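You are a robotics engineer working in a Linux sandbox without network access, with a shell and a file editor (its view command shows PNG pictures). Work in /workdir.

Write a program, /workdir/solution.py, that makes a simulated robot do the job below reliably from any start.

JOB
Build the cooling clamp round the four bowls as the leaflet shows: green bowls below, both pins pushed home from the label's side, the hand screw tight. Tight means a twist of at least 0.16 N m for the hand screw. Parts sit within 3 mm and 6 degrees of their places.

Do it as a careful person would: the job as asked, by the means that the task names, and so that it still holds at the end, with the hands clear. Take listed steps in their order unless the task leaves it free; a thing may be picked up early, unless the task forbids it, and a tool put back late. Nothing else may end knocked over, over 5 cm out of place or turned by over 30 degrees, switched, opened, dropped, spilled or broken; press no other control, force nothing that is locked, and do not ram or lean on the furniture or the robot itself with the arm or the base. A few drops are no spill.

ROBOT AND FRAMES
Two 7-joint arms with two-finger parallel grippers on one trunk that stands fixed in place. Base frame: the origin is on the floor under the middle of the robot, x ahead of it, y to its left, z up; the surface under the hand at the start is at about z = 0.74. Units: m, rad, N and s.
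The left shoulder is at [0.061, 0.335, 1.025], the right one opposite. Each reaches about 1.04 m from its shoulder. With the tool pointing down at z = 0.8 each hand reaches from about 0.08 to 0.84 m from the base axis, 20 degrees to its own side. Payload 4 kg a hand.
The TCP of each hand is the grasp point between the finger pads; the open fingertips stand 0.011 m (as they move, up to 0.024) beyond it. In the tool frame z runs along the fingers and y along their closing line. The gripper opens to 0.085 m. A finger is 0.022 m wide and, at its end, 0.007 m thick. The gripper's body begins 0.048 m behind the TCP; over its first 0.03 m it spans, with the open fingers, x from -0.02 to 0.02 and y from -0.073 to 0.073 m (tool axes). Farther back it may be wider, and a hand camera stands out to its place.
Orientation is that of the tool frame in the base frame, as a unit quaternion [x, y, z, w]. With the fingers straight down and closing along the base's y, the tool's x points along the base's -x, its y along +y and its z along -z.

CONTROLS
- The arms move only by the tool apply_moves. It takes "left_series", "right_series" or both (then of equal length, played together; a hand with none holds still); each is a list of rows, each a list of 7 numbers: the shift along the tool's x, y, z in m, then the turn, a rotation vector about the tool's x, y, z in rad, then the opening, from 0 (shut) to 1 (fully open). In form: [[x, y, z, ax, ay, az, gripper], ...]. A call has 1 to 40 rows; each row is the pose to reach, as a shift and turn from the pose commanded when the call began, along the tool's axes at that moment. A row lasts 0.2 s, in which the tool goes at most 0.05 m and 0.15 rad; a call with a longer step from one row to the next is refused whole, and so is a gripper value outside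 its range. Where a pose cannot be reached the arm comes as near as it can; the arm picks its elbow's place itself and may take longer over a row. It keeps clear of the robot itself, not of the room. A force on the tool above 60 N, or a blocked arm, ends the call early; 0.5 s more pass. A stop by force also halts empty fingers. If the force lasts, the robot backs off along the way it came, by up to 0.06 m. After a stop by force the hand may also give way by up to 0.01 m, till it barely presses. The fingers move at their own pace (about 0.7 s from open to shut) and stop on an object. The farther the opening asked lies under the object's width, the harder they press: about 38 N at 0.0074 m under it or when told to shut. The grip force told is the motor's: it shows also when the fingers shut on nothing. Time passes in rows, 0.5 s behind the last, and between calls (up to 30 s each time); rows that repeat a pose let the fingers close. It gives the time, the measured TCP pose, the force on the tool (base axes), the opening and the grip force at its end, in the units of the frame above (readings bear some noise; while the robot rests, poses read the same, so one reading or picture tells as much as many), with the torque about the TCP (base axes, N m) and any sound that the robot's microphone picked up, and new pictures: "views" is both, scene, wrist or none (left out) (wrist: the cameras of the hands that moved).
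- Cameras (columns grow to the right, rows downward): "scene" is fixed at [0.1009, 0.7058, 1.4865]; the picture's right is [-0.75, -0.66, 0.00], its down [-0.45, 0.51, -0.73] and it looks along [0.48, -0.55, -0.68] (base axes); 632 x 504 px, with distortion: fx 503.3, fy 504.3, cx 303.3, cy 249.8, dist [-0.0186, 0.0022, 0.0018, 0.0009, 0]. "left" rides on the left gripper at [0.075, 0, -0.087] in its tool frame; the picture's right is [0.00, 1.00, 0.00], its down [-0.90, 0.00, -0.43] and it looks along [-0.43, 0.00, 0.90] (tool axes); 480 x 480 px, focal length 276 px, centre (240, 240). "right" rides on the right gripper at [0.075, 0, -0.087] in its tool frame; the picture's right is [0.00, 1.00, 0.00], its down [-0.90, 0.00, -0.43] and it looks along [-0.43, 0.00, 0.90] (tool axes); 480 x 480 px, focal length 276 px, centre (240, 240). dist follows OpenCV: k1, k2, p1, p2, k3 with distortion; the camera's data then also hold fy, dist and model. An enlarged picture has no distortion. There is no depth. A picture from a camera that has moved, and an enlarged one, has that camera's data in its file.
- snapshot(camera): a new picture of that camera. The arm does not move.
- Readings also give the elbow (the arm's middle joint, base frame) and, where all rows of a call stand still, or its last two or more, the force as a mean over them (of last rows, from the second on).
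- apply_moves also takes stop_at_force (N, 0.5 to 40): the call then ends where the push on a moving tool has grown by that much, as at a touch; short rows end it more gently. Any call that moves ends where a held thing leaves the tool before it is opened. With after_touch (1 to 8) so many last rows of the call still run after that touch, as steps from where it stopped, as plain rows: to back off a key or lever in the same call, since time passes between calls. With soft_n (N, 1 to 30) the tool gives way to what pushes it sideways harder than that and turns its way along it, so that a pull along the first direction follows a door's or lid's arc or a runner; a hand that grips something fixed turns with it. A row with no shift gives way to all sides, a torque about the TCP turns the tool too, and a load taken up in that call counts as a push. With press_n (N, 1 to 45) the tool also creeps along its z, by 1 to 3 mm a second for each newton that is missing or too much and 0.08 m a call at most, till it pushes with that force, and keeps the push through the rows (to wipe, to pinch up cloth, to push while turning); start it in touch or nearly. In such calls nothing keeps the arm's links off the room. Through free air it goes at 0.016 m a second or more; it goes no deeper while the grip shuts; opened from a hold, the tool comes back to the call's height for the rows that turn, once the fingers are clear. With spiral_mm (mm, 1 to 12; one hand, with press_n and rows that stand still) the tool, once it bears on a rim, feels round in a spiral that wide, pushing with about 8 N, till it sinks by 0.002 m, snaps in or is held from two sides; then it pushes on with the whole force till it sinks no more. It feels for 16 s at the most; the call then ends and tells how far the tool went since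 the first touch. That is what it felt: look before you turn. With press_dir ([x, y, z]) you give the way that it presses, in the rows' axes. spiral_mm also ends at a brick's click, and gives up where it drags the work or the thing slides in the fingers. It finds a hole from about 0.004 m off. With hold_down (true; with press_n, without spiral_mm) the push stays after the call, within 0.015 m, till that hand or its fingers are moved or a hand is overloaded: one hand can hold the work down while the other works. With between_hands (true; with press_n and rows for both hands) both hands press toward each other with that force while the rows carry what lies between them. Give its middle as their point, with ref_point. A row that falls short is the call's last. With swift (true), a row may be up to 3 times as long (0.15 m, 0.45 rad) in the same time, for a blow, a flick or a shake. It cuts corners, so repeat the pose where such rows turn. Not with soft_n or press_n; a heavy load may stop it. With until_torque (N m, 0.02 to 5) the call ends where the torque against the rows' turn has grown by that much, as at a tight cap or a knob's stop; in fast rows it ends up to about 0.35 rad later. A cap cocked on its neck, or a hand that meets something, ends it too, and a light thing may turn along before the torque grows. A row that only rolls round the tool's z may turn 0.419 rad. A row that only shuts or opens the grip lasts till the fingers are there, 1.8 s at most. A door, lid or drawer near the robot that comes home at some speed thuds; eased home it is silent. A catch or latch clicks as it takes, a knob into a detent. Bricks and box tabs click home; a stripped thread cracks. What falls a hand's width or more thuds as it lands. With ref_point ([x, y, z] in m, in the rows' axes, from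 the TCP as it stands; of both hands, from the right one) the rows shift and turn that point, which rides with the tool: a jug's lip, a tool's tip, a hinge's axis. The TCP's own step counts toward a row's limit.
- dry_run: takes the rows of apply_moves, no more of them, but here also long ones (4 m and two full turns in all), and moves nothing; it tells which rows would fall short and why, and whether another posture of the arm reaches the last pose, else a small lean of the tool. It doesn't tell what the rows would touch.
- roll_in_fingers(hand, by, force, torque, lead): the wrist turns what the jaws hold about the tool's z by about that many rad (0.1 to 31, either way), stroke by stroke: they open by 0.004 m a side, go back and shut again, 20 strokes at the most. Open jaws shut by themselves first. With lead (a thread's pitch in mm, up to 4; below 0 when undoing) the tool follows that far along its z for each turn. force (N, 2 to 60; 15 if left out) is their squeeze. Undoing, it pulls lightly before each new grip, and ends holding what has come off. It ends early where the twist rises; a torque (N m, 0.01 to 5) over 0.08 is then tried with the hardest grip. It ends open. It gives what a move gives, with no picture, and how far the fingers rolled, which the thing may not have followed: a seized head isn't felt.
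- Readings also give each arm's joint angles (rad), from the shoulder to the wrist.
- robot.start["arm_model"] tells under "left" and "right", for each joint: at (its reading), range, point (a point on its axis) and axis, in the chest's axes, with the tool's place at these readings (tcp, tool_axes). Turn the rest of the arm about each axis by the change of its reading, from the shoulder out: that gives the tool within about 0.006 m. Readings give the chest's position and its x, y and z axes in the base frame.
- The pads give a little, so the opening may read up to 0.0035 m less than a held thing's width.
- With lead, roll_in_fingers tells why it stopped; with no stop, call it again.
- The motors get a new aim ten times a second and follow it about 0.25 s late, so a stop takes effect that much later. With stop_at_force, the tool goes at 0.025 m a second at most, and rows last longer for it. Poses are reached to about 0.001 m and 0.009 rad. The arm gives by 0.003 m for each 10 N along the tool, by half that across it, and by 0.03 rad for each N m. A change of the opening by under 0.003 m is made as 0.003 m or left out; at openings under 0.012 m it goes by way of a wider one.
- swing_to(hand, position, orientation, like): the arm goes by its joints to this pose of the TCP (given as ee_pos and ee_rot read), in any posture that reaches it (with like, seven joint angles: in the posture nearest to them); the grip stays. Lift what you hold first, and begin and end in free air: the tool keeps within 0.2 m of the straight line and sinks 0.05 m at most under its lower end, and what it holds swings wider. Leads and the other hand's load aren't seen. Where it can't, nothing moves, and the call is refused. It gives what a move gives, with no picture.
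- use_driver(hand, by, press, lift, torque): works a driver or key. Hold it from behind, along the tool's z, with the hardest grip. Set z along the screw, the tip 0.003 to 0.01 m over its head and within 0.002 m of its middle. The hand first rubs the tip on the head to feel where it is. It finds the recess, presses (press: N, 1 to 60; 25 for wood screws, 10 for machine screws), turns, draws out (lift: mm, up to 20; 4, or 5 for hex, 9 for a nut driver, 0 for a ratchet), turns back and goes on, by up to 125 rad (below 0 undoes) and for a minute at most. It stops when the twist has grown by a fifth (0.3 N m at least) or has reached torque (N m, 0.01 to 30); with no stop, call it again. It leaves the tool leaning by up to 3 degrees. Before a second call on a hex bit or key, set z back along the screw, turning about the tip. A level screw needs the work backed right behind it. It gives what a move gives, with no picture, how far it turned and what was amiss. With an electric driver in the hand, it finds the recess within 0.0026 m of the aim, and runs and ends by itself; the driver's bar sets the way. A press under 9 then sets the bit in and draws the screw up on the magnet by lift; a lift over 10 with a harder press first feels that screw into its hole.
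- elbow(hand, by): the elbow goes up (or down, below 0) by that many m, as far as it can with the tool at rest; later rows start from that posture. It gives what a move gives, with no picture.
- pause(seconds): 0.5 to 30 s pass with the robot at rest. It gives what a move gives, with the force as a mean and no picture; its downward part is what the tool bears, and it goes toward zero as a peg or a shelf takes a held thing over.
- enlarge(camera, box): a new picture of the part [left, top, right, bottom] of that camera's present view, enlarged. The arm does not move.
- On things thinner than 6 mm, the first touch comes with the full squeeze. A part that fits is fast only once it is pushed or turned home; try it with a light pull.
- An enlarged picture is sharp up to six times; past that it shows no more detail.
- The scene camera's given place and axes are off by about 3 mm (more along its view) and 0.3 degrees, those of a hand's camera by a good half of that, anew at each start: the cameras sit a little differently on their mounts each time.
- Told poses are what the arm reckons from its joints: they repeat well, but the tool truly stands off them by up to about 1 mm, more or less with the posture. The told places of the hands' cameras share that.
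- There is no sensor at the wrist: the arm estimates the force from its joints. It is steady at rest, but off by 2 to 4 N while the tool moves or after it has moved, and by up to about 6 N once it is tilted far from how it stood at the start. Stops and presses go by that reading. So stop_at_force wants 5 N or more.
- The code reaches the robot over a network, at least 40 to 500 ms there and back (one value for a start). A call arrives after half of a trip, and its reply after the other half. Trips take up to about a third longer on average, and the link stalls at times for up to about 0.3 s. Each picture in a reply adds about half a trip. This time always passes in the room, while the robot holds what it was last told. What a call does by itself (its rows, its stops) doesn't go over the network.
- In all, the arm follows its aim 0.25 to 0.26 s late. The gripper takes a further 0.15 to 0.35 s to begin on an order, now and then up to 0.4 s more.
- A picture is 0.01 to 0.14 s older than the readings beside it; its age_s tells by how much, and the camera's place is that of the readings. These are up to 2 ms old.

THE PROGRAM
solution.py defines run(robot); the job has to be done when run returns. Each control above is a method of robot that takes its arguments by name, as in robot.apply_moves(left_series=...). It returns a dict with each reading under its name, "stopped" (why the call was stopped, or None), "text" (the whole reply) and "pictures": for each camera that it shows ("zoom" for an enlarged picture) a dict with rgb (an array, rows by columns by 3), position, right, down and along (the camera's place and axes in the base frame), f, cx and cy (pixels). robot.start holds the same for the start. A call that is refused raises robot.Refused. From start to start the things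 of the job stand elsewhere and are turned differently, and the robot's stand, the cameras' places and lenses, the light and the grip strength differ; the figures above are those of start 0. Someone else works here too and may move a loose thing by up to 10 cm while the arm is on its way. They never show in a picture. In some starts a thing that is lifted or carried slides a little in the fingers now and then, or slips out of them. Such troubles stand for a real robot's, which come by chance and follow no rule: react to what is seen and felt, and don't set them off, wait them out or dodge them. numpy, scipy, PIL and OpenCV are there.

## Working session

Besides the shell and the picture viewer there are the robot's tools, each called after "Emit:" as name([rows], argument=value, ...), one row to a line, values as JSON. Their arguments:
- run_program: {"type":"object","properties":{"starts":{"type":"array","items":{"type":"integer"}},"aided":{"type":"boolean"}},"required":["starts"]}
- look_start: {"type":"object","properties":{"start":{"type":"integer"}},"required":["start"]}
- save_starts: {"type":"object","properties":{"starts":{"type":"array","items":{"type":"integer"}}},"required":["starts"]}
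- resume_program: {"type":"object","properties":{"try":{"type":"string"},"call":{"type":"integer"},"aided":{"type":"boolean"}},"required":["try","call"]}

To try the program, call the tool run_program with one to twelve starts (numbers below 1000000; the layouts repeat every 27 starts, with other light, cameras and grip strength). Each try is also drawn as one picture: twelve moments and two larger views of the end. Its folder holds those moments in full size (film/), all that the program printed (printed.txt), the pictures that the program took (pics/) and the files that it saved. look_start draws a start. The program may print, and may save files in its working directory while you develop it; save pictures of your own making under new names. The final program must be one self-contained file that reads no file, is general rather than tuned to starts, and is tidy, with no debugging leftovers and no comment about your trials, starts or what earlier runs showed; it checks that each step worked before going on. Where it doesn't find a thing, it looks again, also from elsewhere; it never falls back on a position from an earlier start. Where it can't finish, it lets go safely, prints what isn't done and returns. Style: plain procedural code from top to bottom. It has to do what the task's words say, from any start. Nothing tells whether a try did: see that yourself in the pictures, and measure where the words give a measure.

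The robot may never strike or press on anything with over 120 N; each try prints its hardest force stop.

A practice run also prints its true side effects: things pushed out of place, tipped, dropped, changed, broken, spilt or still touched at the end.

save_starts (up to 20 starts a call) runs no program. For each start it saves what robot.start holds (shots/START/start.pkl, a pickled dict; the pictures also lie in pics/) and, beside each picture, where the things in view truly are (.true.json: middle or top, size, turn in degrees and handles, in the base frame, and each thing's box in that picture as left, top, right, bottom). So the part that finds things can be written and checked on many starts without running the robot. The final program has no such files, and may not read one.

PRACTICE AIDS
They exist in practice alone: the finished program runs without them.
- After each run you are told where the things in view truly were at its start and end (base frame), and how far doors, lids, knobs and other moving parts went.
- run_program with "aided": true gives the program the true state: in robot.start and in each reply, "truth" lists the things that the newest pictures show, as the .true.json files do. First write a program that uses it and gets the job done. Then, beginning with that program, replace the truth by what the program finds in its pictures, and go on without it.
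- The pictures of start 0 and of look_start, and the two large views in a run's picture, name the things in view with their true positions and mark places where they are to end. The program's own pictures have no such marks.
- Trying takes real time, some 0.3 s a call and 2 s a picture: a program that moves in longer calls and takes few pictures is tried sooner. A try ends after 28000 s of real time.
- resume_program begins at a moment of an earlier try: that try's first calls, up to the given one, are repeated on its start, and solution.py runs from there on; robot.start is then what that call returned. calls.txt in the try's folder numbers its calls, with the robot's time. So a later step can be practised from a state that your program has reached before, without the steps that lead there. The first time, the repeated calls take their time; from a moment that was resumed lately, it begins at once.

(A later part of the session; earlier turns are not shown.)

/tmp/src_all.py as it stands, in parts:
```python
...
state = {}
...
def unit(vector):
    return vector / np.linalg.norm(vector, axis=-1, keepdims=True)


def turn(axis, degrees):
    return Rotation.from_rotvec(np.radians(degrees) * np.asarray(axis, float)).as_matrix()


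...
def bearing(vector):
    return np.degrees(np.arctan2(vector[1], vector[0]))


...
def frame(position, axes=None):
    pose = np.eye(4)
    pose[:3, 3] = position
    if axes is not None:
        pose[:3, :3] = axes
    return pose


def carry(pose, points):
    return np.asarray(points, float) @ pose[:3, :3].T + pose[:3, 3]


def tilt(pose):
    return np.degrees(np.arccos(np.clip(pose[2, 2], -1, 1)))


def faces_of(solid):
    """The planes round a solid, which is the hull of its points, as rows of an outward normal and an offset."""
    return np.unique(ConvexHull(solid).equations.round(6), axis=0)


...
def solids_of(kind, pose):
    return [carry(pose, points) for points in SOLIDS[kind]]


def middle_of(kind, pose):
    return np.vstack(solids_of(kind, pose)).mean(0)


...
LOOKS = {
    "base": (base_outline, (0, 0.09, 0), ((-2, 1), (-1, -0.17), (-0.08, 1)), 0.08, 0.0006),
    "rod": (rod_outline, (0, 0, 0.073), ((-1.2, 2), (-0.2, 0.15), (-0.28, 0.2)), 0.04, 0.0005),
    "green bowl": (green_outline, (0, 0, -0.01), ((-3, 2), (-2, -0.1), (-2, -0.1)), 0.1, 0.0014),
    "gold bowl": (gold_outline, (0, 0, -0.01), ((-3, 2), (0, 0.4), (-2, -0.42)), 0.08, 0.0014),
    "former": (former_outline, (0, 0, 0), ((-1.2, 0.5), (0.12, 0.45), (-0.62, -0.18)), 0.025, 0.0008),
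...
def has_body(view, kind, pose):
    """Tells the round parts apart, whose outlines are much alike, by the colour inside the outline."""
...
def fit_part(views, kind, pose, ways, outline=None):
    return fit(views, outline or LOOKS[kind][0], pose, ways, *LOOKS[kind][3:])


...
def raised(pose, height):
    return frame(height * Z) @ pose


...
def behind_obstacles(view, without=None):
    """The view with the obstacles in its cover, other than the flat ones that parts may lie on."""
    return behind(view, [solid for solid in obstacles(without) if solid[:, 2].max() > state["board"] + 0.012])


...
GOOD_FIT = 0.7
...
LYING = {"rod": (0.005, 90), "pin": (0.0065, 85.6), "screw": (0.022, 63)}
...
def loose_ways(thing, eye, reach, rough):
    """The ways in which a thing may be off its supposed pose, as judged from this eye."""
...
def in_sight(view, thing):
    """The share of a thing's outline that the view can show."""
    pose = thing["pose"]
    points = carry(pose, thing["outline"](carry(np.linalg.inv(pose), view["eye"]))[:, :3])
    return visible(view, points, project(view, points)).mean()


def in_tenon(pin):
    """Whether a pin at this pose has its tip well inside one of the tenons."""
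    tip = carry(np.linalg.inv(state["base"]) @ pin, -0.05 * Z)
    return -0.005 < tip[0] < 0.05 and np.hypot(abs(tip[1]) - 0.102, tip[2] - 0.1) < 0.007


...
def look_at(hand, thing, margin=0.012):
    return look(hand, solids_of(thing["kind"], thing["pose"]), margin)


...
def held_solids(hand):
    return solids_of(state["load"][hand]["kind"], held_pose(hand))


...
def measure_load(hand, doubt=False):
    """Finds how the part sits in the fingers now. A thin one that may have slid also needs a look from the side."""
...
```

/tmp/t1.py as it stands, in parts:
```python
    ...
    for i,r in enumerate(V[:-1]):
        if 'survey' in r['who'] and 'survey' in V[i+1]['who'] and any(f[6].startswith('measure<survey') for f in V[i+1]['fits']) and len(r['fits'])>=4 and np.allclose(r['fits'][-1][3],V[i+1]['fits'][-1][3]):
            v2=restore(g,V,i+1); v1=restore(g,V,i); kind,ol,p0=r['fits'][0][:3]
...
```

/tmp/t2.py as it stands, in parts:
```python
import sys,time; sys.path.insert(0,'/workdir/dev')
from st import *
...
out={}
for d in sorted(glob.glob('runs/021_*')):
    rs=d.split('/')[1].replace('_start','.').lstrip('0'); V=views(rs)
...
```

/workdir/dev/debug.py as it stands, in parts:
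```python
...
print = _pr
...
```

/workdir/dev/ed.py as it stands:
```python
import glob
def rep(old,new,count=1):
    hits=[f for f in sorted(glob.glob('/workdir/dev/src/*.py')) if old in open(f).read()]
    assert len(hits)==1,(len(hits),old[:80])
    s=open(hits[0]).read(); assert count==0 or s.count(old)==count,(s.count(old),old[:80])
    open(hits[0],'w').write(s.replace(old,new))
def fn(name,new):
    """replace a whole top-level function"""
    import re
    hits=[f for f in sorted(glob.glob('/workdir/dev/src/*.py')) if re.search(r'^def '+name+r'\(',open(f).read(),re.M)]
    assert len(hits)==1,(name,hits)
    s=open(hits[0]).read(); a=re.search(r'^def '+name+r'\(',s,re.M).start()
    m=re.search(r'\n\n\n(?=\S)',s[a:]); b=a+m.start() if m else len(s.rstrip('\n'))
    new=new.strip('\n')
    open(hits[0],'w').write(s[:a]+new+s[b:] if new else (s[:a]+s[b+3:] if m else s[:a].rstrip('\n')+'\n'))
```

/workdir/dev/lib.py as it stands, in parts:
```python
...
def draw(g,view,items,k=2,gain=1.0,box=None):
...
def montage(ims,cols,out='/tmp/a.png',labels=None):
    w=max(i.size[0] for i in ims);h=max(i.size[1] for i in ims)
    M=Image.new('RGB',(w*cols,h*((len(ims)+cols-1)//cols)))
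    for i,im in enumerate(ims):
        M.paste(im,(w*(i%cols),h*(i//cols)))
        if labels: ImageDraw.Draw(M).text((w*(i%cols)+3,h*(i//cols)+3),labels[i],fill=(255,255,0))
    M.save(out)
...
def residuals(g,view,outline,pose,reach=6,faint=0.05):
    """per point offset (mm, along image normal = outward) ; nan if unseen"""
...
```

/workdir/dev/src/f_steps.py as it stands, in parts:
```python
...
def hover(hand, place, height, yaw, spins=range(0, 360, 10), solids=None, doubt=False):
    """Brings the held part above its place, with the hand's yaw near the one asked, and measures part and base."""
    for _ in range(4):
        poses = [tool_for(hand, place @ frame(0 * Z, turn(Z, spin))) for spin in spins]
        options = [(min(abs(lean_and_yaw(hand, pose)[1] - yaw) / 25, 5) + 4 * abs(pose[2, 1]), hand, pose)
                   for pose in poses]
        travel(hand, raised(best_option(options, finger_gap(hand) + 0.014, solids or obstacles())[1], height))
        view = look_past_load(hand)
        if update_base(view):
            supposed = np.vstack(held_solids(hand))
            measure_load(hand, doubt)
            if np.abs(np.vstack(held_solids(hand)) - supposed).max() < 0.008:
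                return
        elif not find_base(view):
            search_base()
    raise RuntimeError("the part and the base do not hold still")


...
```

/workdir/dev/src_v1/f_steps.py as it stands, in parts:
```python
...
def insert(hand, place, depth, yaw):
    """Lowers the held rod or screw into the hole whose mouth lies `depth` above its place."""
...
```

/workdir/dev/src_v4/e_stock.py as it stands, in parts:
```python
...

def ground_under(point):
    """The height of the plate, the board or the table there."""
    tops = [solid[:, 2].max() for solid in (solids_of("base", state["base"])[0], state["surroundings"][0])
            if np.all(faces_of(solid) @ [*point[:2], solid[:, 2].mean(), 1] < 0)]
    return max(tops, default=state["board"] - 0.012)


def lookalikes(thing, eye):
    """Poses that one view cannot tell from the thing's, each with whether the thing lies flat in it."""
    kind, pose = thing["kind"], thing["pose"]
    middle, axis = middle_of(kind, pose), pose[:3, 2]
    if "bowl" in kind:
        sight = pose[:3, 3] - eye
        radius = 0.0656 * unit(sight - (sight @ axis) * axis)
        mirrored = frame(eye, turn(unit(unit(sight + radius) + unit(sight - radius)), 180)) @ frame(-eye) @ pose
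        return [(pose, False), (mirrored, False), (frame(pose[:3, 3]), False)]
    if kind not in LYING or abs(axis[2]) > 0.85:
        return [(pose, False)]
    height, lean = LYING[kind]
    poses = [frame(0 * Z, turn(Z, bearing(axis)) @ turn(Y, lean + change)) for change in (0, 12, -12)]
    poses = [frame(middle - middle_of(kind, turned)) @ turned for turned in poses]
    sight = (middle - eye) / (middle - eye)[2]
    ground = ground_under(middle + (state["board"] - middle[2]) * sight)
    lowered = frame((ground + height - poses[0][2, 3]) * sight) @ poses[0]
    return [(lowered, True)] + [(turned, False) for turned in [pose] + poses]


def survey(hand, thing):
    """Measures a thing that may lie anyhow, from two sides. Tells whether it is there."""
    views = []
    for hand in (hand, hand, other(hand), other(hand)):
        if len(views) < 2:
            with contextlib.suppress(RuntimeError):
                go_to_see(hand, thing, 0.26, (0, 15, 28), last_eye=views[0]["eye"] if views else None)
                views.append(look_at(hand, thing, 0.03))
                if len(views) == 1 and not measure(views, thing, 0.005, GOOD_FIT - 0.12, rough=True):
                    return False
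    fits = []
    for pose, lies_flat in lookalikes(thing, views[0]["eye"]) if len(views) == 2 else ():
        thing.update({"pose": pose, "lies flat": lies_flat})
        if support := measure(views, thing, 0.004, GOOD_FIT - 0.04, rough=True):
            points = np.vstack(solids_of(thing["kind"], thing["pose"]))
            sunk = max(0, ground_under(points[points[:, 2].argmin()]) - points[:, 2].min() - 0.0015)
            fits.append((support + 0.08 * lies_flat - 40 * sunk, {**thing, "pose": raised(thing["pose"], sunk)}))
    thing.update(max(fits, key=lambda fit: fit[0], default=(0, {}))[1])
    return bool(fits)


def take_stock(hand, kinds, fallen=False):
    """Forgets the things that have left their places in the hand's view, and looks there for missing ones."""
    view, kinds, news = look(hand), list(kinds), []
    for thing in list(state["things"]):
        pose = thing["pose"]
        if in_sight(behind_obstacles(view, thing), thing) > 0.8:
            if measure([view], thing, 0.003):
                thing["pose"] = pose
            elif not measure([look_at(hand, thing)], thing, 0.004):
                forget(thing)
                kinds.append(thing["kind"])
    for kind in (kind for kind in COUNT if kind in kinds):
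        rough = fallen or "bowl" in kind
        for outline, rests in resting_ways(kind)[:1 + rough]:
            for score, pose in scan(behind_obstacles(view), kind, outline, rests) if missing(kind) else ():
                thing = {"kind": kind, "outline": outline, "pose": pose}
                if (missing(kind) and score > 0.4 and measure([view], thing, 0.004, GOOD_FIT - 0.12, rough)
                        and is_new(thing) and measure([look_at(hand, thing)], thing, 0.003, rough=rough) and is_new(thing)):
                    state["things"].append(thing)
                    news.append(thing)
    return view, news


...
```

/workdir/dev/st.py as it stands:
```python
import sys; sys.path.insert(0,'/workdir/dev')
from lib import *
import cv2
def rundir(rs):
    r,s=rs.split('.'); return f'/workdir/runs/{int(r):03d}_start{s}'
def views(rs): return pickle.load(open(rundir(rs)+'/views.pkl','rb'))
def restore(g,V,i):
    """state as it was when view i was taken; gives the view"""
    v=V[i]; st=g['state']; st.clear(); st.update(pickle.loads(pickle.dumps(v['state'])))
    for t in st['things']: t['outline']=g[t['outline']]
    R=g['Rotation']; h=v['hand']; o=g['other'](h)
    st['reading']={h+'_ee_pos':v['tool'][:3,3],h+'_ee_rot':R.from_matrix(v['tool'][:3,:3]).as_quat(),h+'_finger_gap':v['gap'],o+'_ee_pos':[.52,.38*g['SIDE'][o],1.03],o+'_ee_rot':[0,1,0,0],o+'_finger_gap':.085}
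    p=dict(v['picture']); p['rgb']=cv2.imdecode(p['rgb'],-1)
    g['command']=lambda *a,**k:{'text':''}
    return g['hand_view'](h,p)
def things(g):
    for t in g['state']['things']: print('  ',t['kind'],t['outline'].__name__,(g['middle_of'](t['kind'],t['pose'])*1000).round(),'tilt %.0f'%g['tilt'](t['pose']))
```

View /tmp/a.png

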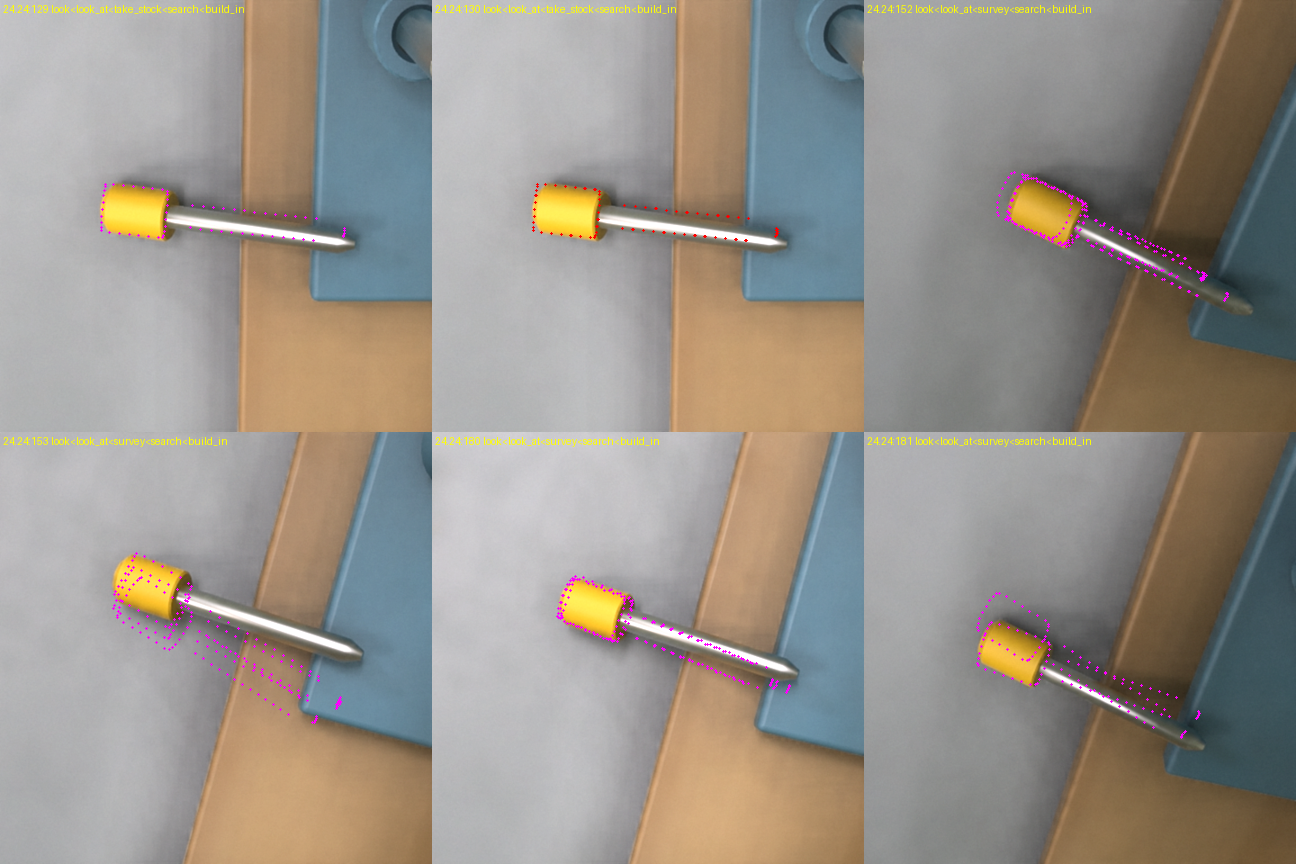

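```bash
cd /workdir; cat > /tmp/e1.py <<'EOF'
import sys; sys.path.insert(0,'/workdir/dev')
from ed import *
rep('''            supposed = np.vstack(held_solids(hand))
            measure_load(hand, doubt)
            if np.abs(np.vstack(held_solids(hand)) - supposed).max() < 0.008:
                return
''','''            supposed = np.vstack(solids_of(load["kind"], load["pose"]))
            measure_load(hand, doubt)
            if np.abs(np.vstack(solids_of(load["kind"], load["pose"])) - supposed).max() < 0.008:
                return
''')
rep('''and measures part and base."""
    for _ in range(4):''','''and measures part and base."""
    load = state["load"][hand]
    for _ in range(4):''')
fn('ground_under','')
fn('guesses','''
def ground_under(points):
    """The height of the plate, the board or the table under each of the points."""
    heights = np.full(len(points), state["board"] - 0.012)
    for solid in (state["surroundings"][0], solids_of("base", state["base"])[0]):
        faces = faces_of(solid)
        over = np.all((points * [1, 1, 0] + solid[:, 2].mean() * Z) @ faces[:, :3].T + faces[:, 3] < -0.002, axis=1)
        heights[over] = solid[:, 2].max()
    return heights


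def sunk(kind, pose):
    """How far a part at this pose would reach into the ground."""
    points = np.vstack(solids_of(kind, pose))
    return max(0, np.max(ground_under(points) - points[:, 2]) - 0.0015)


def guesses(thing, eye, rough):
    """The poses from which to fit a thing.

    A knob's lobes may point elsewhere, a pin may stand out of its tenon, and a fallen part may be propped up.
    """
    kind, pose = thing["kind"], thing["pose"]
    if thing["outline"] is screw_outline:
        return [pose @ frame(0 * Z, turn(Z, angle)) for angle in (0, 20, 40)]
    if kind == "pin" and in_tenon(pose):
        return [pose @ frame(out * Z) for out in np.arange(0, 0.035, 0.008)]
    if rough > 1 and kind in LYING and abs(pose[2, 2]) < 0.85 and not thing.get("lies flat"):
        spot = carry(pose, 0.0375 * Z if kind == "rod" else LOOKS[kind][1])
        sight, across = (eye - spot) / (eye - spot)[2], unit(np.cross(Z, pose[:3, 2]))
        rises = ground_under(spot[None])[0] - spot[2] + np.array([0.007, 0.019, 0.031])
        return [pose] + [frame(spot + rise * sight, turn(Z, yaw) @ turn(across, lean - tilt(pose))) @ frame(-spot) @ pose
                         for yaw in (0, 7, -7) for rise in rises for lean in (90, 70, 110, 50, 130)]
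    return [pose]
''')
fn('measure','''
def measure(views, thing, reach, needed=GOOD_FIT, rough=0):
    """Fits a thing to the views and takes its pose from them. Gives how well it fits, or 0 if it is not there.

    With `rough` 1 its height and lean are hardly known, and with 2 the fit starts from many of them.
    """
    views, kind = [behind_obstacles(view, thing) for view in views], thing["kind"]
    best = 0.0
    for pose in guesses(thing, views[0]["eye"], rough):
        if best < 0.9:
            for _ in range(2 if rough else 1):
                ways = loose_ways({**thing, "pose": pose}, views[-1]["eye"], reach, rough)
                pose, support = fit_part(views, kind, pose, ways, thing["outline"])
            merit = support - 20 * sunk(kind, pose) if rough else support
            if (support > needed and merit > best and in_sight(views[-1], {**thing, "pose": pose}) > 0.35
                    and has_body(views[-1], kind, pose)):
                best, thing["pose"] = merit, pose
    return best
''')
fn('lookalikes','''
def lookalikes(thing, eye):
    """Poses that one view cannot tell from the thing's, each with whether the thing lies flat in it."""
    kind, pose = thing["kind"], thing["pose"]
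    middle, axis = middle_of(kind, pose), pose[:3, 2]
    if "bowl" in kind:
        sight = pose[:3, 3] - eye
        radius = 0.0656 * unit(sight - (sight @ axis) * axis)
        mirrored = frame(eye, turn(unit(unit(sight + radius) + unit(sight - radius)), 180)) @ frame(-eye) @ pose
        return [(pose, False), (mirrored, False), (frame(pose[:3, 3]), False)]
    if kind not in LYING or abs(axis[2]) > 0.85:
        return [(pose, False)]
    height, lean = LYING[kind]
    lying = frame(0 * Z, turn(Z, bearing(axis)) @ turn(Y, lean))
    lying[:3, 3] = middle - middle_of(kind, lying)
    sight = (middle - eye) / (middle - eye)[2]
    ground = ground_under((middle + (state["board"] - middle[2]) * sight)[None])[0]
    return [(frame((ground + height - lying[2, 3]) * sight) @ lying, True), (pose, False)]
''')
rep('''GOOD_FIT - 0.12, rough=True):
                    return False''','''GOOD_FIT - 0.12, rough=2):
                    return False''')
rep('''        if support := measure(views, thing, 0.004, GOOD_FIT - 0.04, rough=True):
            points = np.vstack(solids_of(thing["kind"], thing["pose"]))
            sunk = max(0, ground_under(points[points[:, 2].argmin()]) - points[:, 2].min() - 0.0015)
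            fits.append((support + 0.08 * lies_flat - 40 * sunk, {**thing, "pose": raised(thing["pose"], sunk)}))
''','''        if merit := measure(views, thing, 0.004, GOOD_FIT - 0.04, rough=2):
            pose = raised(thing["pose"], sunk(thing["kind"], thing["pose"]))
            fits.append((merit + 0.08 * lies_flat, {**thing, "pose": pose}))
''')
rep('measure([look_at(hand, thing)], thing, 0.003, rough=rough)','measure([look_at(hand, thing)], thing, 0.003, rough=2 * rough)')
EOF
python3 /tmp/e1.py; sed -i "s#glob.glob('runs/021_\*')#glob.glob('runs/02[14]_*')#; s#np.allclose(r\['fits'\]\[-1\]\[3\],V\[i+1\]\['fits'\]\[-1\]\[3\])#np.allclose(r['fits'][-1][3],V[i+1]['fits'][-1][3]) and not (rs in('21.17','21.4'))#" /tmp/t1.py; cp /tmp/t1.py dev/t_survey.py; cp /tmp/t2.py dev/t_load.py; python3 /tmp/t1.py
```

```text
21.1 25 rod True True flat [0.93 0.69 0.66] tilt 90 [-1.2 -0.2 -0.6] (757, 90) 3.3s
21.1 35 rod True True flat [0.93 0.85 0.88] tilt 90 [-1.  -0.3 -0.2] (757, 90) 2.4s
21.1 90 rod True True  [0.86 0.48 0.74] tilt 99 [ 0.8 -1.8 -0.1] (762, 99) 3.5s
21.1 108 rod True True  [0.91 0.   0.92] tilt 90 [ 0.3 -0.2 -0.8] (757, 90) 2.5s
21.10 130 pin True True flat [0.78 0.87 0.86] tilt 86 [ 2.2 -0.9  0. ] (757, 4) 4.3s
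21.10 140 pin True True flat [0.9  0.86 0.88] tilt 86 [ 1.7 -0.4  0. ] (757, 4) 4.2s
21.10 146 pin True True  [0.94 0.   0.93] tilt 85 [ 1.5 -1.1  0.2] (757, 4) 0.4s
21.10 152 pin True True flat [0.93 0.82 0.86] tilt 86 [ 1.3 -0.3  1. ] (757, 4) 2.8s
21.12 154 pin True True flat [0.86 0.74 0.78] tilt 86 [-1.1  0.3 -0.2] (757, 4) 4.1s
21.13 83 gold bowl True True  [1.   0.99 0.   0.99] tilt 1 [ 0.3 -0.7 -0.6] (769, 0) 0.4s
21.13 141 pin True True flat [0.82 0.8  0.79] tilt 86 [ 1.   0.2 -0.7] (757, 4) 4.0s
21.13 147 pin True True flat [0.83 0.8  0.84] tilt 86 [ 2.   0.1 -0.7] (757, 4) 3.9s
21.13 157 pin True True flat [0.99 0.77 0.8 ] tilt 86 [ 0.7  0.7 -0.6] (757, 4) 3.5s
21.15 45 rod True True  [0.93 0.   0.82] tilt 89 [ 1.1  0.7 -0.4] (757, 90) 2.6s
21.16 108 yoke True True  [0.84 0.84] tilt 1 [-0.7  0.1  0.3] (747, 180) 0.2s
21.16 123 pin True True flat [0.9  0.91 0.91] tilt 86 [-0.7  0.3 -0.5] (745, 26) 1.3s
21.16 142 pin True True flat [0.91 0.9  0.9 ] tilt 85 [-0.6  0.4  0.2] (757, 4) 2.6s
21.16 154 pin True True flat [0.58 0.84 0.76] tilt 86 [-0.3  0.6 -0.1] (757, 4) 3.8s
21.16 160 pin True True flat [0.87 0.94 0.83] tilt 86 [-0.2  0.  -0.3] (757, 4) 3.9s
21.16 164 pin True True flat [0.85 0.8  0.81] tilt 86 [ 0.3  0.1 -0. ] (757, 4) 3.8s
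21.16 170 pin True True flat [0.92 0.85 0.87] tilt 86 [-0.9  0.9 -0.1] (757, 4) 2.6s
21.16 176 pin True True flat [0.81 0.87 0.9 ] tilt 86 [-0.4  0.1 -0. ] (757, 4) 3.9s
21.16 182 pin True True flat [0.91 0.9  0.91] tilt 86 [-1.   0.1  0.4] (757, 4) 0.6s
21.16 188 pin True True flat [0.92 0.9  0.92] tilt 85 [-0.6  1.  -0.3] (757, 4) 1.4s
21.18 154 pin True True flat [0.93 0.9  0.9 ] tilt 86 [ 0.1  0.6 -0. ] (757, 4) 2.1s
21.18 164 pin True True flat [0.83 0.83 0.83] tilt 86 [-0.3  0.6  0.5] (757, 4) 3.9s
21.18 174 pin True True flat [0.75 0.83 0.82] tilt 86 [-0.3  0.8  0.4] (757, 4) 4.0s
21.18 180 pin True True flat [0.85 0.85 0.87] tilt 86 [-0.2  0.5 -0. ] (757, 4) 3.9s
21.18 186 pin True True flat [0.73 0.71 0.77] tilt 86 [-0.1 -1.2 -0. ] (757, 4) 3.9s
21.18 192 pin True True  [0.56 0.   0.71] tilt 122 [ 3.4  3.2 17.6] (757, 4) 3.9s
21.18 196 pin True True flat [0.52 0.7  0.72] tilt 86 [-0.5  0.9 -0.2] (757, 4) 3.8s
21.18 202 pin True True flat [0.81 0.81 0.87] tilt 86 [-0.4  0.2  0.5] (757, 4) 4.5s
21.2 40 rod False False  [0.76 0.   0.  ] tilt 100 [-111.7   45.   -11.6] (799, 0) 4.0s
21.2 118 rod True True flat [0.92 0.9  0.89] tilt 90 [ 1.  -0.1 -1.7] (757, 90) 3.0s
21.2 122 rod False False  [0.63 0.  ] tilt 9 [ 2.3  5.9 11.9] (789, 0) 0.2s
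21.2 132 rod False False  [0.58 0.  ] tilt 6 [-86.  324.6  -2.9] (799, 0) 0.2s
21.2 136 rod True True  [0.65 0.89] tilt 0 [-0.2  0.2 -0.5] (789, 0) 0.2s
21.8 150 pin True True  [0.9  0.   0.91] tilt 93 [-0.5  1.7  0.1] (767, 0) 0.6s
21.8 169 pin True True flat [0.86 0.85 0.84] tilt 86 [-0.4  0.5  0.2] (757, 4) 4.2s
21.8 192 pin False False  [0.85 0.   0.  ] tilt 105 [ -2.2   0.8 -11.5] (862, 1) 1.7s
21.8 199 pin False False  [0.65 0.   0.  ] tilt 107 [-48.1   3.5  -3.8] (863, 1) 3.9s
21.8 210 pin True True  [0.9  0.   0.82] tilt 89 [ 0.4  1.1 -0.9] (863, 1) 0.5s
21.8 224 pin True True  [0.79 0.   0.72] tilt 82 [-1.   1.  -2.8] (862, 1) 3.4s
21.8 231 pin True True  [0.88 0.   0.92] tilt 88 [ 0.1 -0.   1.8] (863, 2) 0.4s
21.8 243 pin True True  [0.92 0.   0.88] tilt 92 [ 0.3  1.1 -1. ] (862, 1) 0.5s
24.19 32 rod True True flat [0.98 0.68 0.6 ] tilt 90 [-1.4 -0.1 -0.1] (757, 90) 2.7s
24.19 91 rod True True flat [0.86 0.91 0.88] tilt 90 [ 1.6 -0.4 -0.4] (757, 90) 3.4s
24.19 149 rod True True flat [0.85 0.87 0.75] tilt 90 [-0.5 -0.9 -0.4] (757, 90) 3.4s
24.20 59 green bowl True True  [0.91 0.97 0.   0.97] tilt 14 [-0.2  0.6 -0.8] (766, 14) 0.4s
24.20 101 former True True  [0.98 0.99] tilt 0 [-0.6  0.6  0.5] (780, 0) 0.2s
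24.20 107 former True True  [0.94 0.98] tilt 0 [-0.9 -0.1  0.1] (780, 0) 0.2s
24.20 170 screw True True  [0.87 0.96] tilt 4 [0.4 1.1 0.3] (773, 0) 0.2s
24.21 97 former True True  [0.99 0.98] tilt 0 [ 0.8 -0.5  0.1] (780, 0) 0.2s
24.21 137 pin True True flat [0.64 0.9  0.9 ] tilt 86 [ 0.4  0.1 -0.2] (745, 137) 3.7s
24.22 86 gold bowl True True  [0.93 0.88 0.   0.82] tilt 19 [ 0.6 -0.  -0.1] (810, 21) 0.4s
24.22 112 yoke True True  [0.78 0.71] tilt 1 [ 0.3 -0.  -1.5] (759, 0) 0.2s
24.23 33 rod True True  [0.85 0.   0.89] tilt 103 [0.6 1.1 0.1] (764, 78) 3.5s
24.23 44 rod True True  [0.93 0.   0.76] tilt 85 [ 1.3 -0.9  2. ] (757, 90) 3.8s
24.23 99 rod True True flat [0.92 0.82 0.82] tilt 90 [ 0.9  1.  -0.8] (757, 90) 3.9s
24.23 154 rod True True flat [0.74 0.84 0.85] tilt 90 [ 1.1  0.7 -1.2] (757, 90) 4.0s
24.24 99 former True True  [0.96 0.97] tilt 0 [-0.3  0.8 -0.1] (780, 0) 0.2s
24.24 105 former True True  [0.99 0.96] tilt 0 [-1.   0.7 -0.5] (780, 0) 0.2s
24.24 152 pin True True  [0.81 0.   0.83] tilt 110 [-0.9  0.3 -0.2] (757, 20) 4.8s
24.24 180 pin True True  [0.74 0.   0.66] tilt 115 [-1.2  1.6  2.5] (757, 20) 3.8s
24.24 232 pin True True  [0.59 0.   0.73] tilt 107 [-0.2  0.3 -1.9] (757, 20) 4.0s
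24.24 241 pin True True  [0.6  0.   0.73] tilt 107 [-0.2  0.3 -1.8] (757, 20) 4.2s
24.25 109 yoke True True  [0.86 0.9 ] tilt 1 [-0.2 -0.2  0.4] (759, 0) 0.2s
24.41 107 yoke True True  [0.84 0.68] tilt 1 [ 1.8  0.7 -1. ] (759, 0) 0.2s
24.41 122 pin True True  [0.87 0.   0.87] tilt 96 [0.6 0.4 1.6] (767, 0) 3.6s
24.44 112 yoke True True  [0.79 0.86] tilt 0 [ 0.2 -0.3  0.2] (759, 0) 0.2s
```

```bash
cd /workdir; cat > /tmp/t5.py <<'EOF'
import sys,time; sys.path.insert(0,'/workdir/dev')
from st import *
g=load(None); carry=g['carry']; frame=g['frame']; turn=g['turn']; X,Y,Z=np.eye(3)
ims=[]
for rs,i,lean in (('24.24',180,110),('24.24',181,110),('21.18',192,85.6),('21.18',193,85.6),('21.8',192,90),('21.16',154,85.6)):
    V=views(rs); v=restore(g,V,i); p0=V[i]['fits'][-1][3]
    T=min([t for t in V[i]['truth'] if 'pin' in t['name']],key=lambda t:np.linalg.norm(p0[:3,3]-t['centre']))
    A=turn(Z,g['bearing'](p0[:3,2]))@turn(Y,lean); p=frame(T['centre'],A)@frame(.016*Z)
    th=min([t for t in g['state']['things'] if t['kind']=='pin'],key=lambda t:np.linalg.norm(t['pose'][:3,3]-p[:3,3]))
    v=g['behind_obstacles'](v,th)
    for _ in range(2): p,s=g['fit_part']([v],'pin',p,g['freedoms'](.0012*np.eye(3),[3*Z,X,Y]))
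    r=residuals(g,v,g['pin_outline'],p,reach=5); print(rs,i,'%.2f'%s,np.round(r,1).tolist())
    c=g['project'](v,carry(p,[[0,0,-.016]]))[0].astype(int)
    ims.append(draw(g,v,[(g['pin_outline'],p,'red')],k=1.35,box=(c[0]-160,c[1]-160,c[0]+160,c[1]+160)))
montage(ims,3)
EOF
python3 /tmp/t5.py
```

```text
24.24 180 0.59 [-0.6, -0.5, -0.1, 0.1, 0.2, 0.1, -0.3, -0.6, -0.7, nan, nan, 0.1, -0.1, -0.4, -0.3, 0.1, -0.2, -0.2, -0.2, nan, 0.1, 0.1, -0.1, -0.2, -0.3, -0.5, 0.1, -0.0, -0.1, -0.3, -0.4, -0.5, 0.3, 0.2, 0.1, -0.1, -0.2, -0.3, -0.5, -0.6, -0.7, -0.9, -0.9, -1.0, -1.0, nan, -0.7, -0.9, -1.0, -1.1, nan, nan, nan, nan, nan, nan, nan, nan, nan, nan, nan, 0.5, 0.6]
24.24 181 0.84 [-0.6, -0.6, -0.2, 0.3, 0.4, 0.4, 0.3, -0.2, -0.8, -0.8, 0.1, -1.4, -1.6, -1.2, 0.1, -0.2, -0.3, -0.4, -0.8, -1.2, -0.2, -0.3, -0.3, -0.3, -0.3, -0.3, -0.1, -0.1, -0.2, -0.2, -0.2, -0.2, 0.1, -0.0, -0.4, -0.5, -0.7, -0.6, -0.8, -0.4, -0.6, 0.1, 0.1, 0.1, -0.0, -1.3, -1.3, -1.7, -1.6, -0.1, -0.1, -0.3, -0.2, -0.2, -0.2, -0.3, -0.5, 0.1, 0.1, 0.2, 0.2, nan, nan]
21.18 192 0.90 [0.1, 0.3, 0.0, -0.8, -0.8, -0.8, -0.3, 0.3, 0.2, 0.2, -0.2, -0.0, 0.2, 0.5, 0.1, 0.5, 0.2, 0.1, -0.0, -0.1, -0.1, -0.0, -0.1, -0.1, -0.1, -0.2, -0.1, -0.2, -0.2, -0.2, -0.2, -0.2, -0.6, -1.5, 0.0, -0.7, -0.7, -0.8, -0.1, -0.2, -0.1, -0.2, -0.3, -0.4, -0.4, -0.9, -1.1, -0.1, nan, 0.0, -1.0, 0.0, -0.0, -0.1, -0.1, -0.1, -0.1, -0.2, -0.6, -0.0, 0.1, -0.1, -0.0]
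21.18 193 0.68 [-0.6, -0.7, -0.4, 0.0, 0.1, 0.2, 0.0, -0.4, -0.5, -0.2, nan, -1.1, -0.0, -0.1, -0.1, -0.4, -0.1, -0.1, nan, nan, -0.5, -0.4, -0.4, -0.2, 0.0, 0.1, -0.4, -0.4, -0.2, -0.1, 0.1, 0.3, -0.8, nan, -0.2, nan, nan, nan, 0.4, -1.2, -1.0, -1.0, -0.9, -0.8, -0.8, -0.3, 0.2, 0.0, 0.4, -0.7, -0.7, -0.5, -0.4, -0.3, -0.1, 0.1, 0.2, 0.4, nan, nan, 0.6, nan, nan]
21.8 192 0.88 [-0.8, -0.3, 0.5, 0.7, 0.7, 0.7, 0.6, -0.1, -0.7, -0.3, 0.1, 0.0, -0.1, -0.0, -0.3, -0.2, 0.0, -0.0, -0.1, -0.1, -0.1, -0.1, -0.1, -0.2, -0.2, -0.1, -0.2, -0.2, -0.2, -0.2, -0.2, -0.2, 0.1, 0.1, -0.0, -0.1, nan, nan, nan, nan, nan, nan, -0.4, -0.5, -0.2, 0.0, -0.7, -0.7, nan, nan, nan, nan, nan, nan, -0.1, -0.1, 0.0, 0.1, 0.2, 0.3, 0.3, 0.3, 0.2]
21.16 154 0.94 [-0.2, -0.1, -0.1, 0.8, 0.8, 0.8, -0.1, -0.0, -0.1, -0.4, 0.3, -0.3, -0.3, -0.3, -0.4, -0.3, -0.3, -0.3, 0.4, -0.1, -0.1, -0.1, -0.1, -0.1, -0.1, -0.1, -0.1, -0.1, -0.2, -0.2, -0.2, -0.1, 0.1, 0.1, -0.8, 0.0, -0.7, -0.0, -0.1, -0.7, 0.0, -0.1, -0.0, -0.2, -0.0, -0.9, -1.1, -0.8, -0.0, -0.1, -0.8, -0.9, -0.8, -0.1, -0.1, -0.1, -0.1, -0.0, 0.4, -0.0, 0.4, -0.2, -0.2]
```

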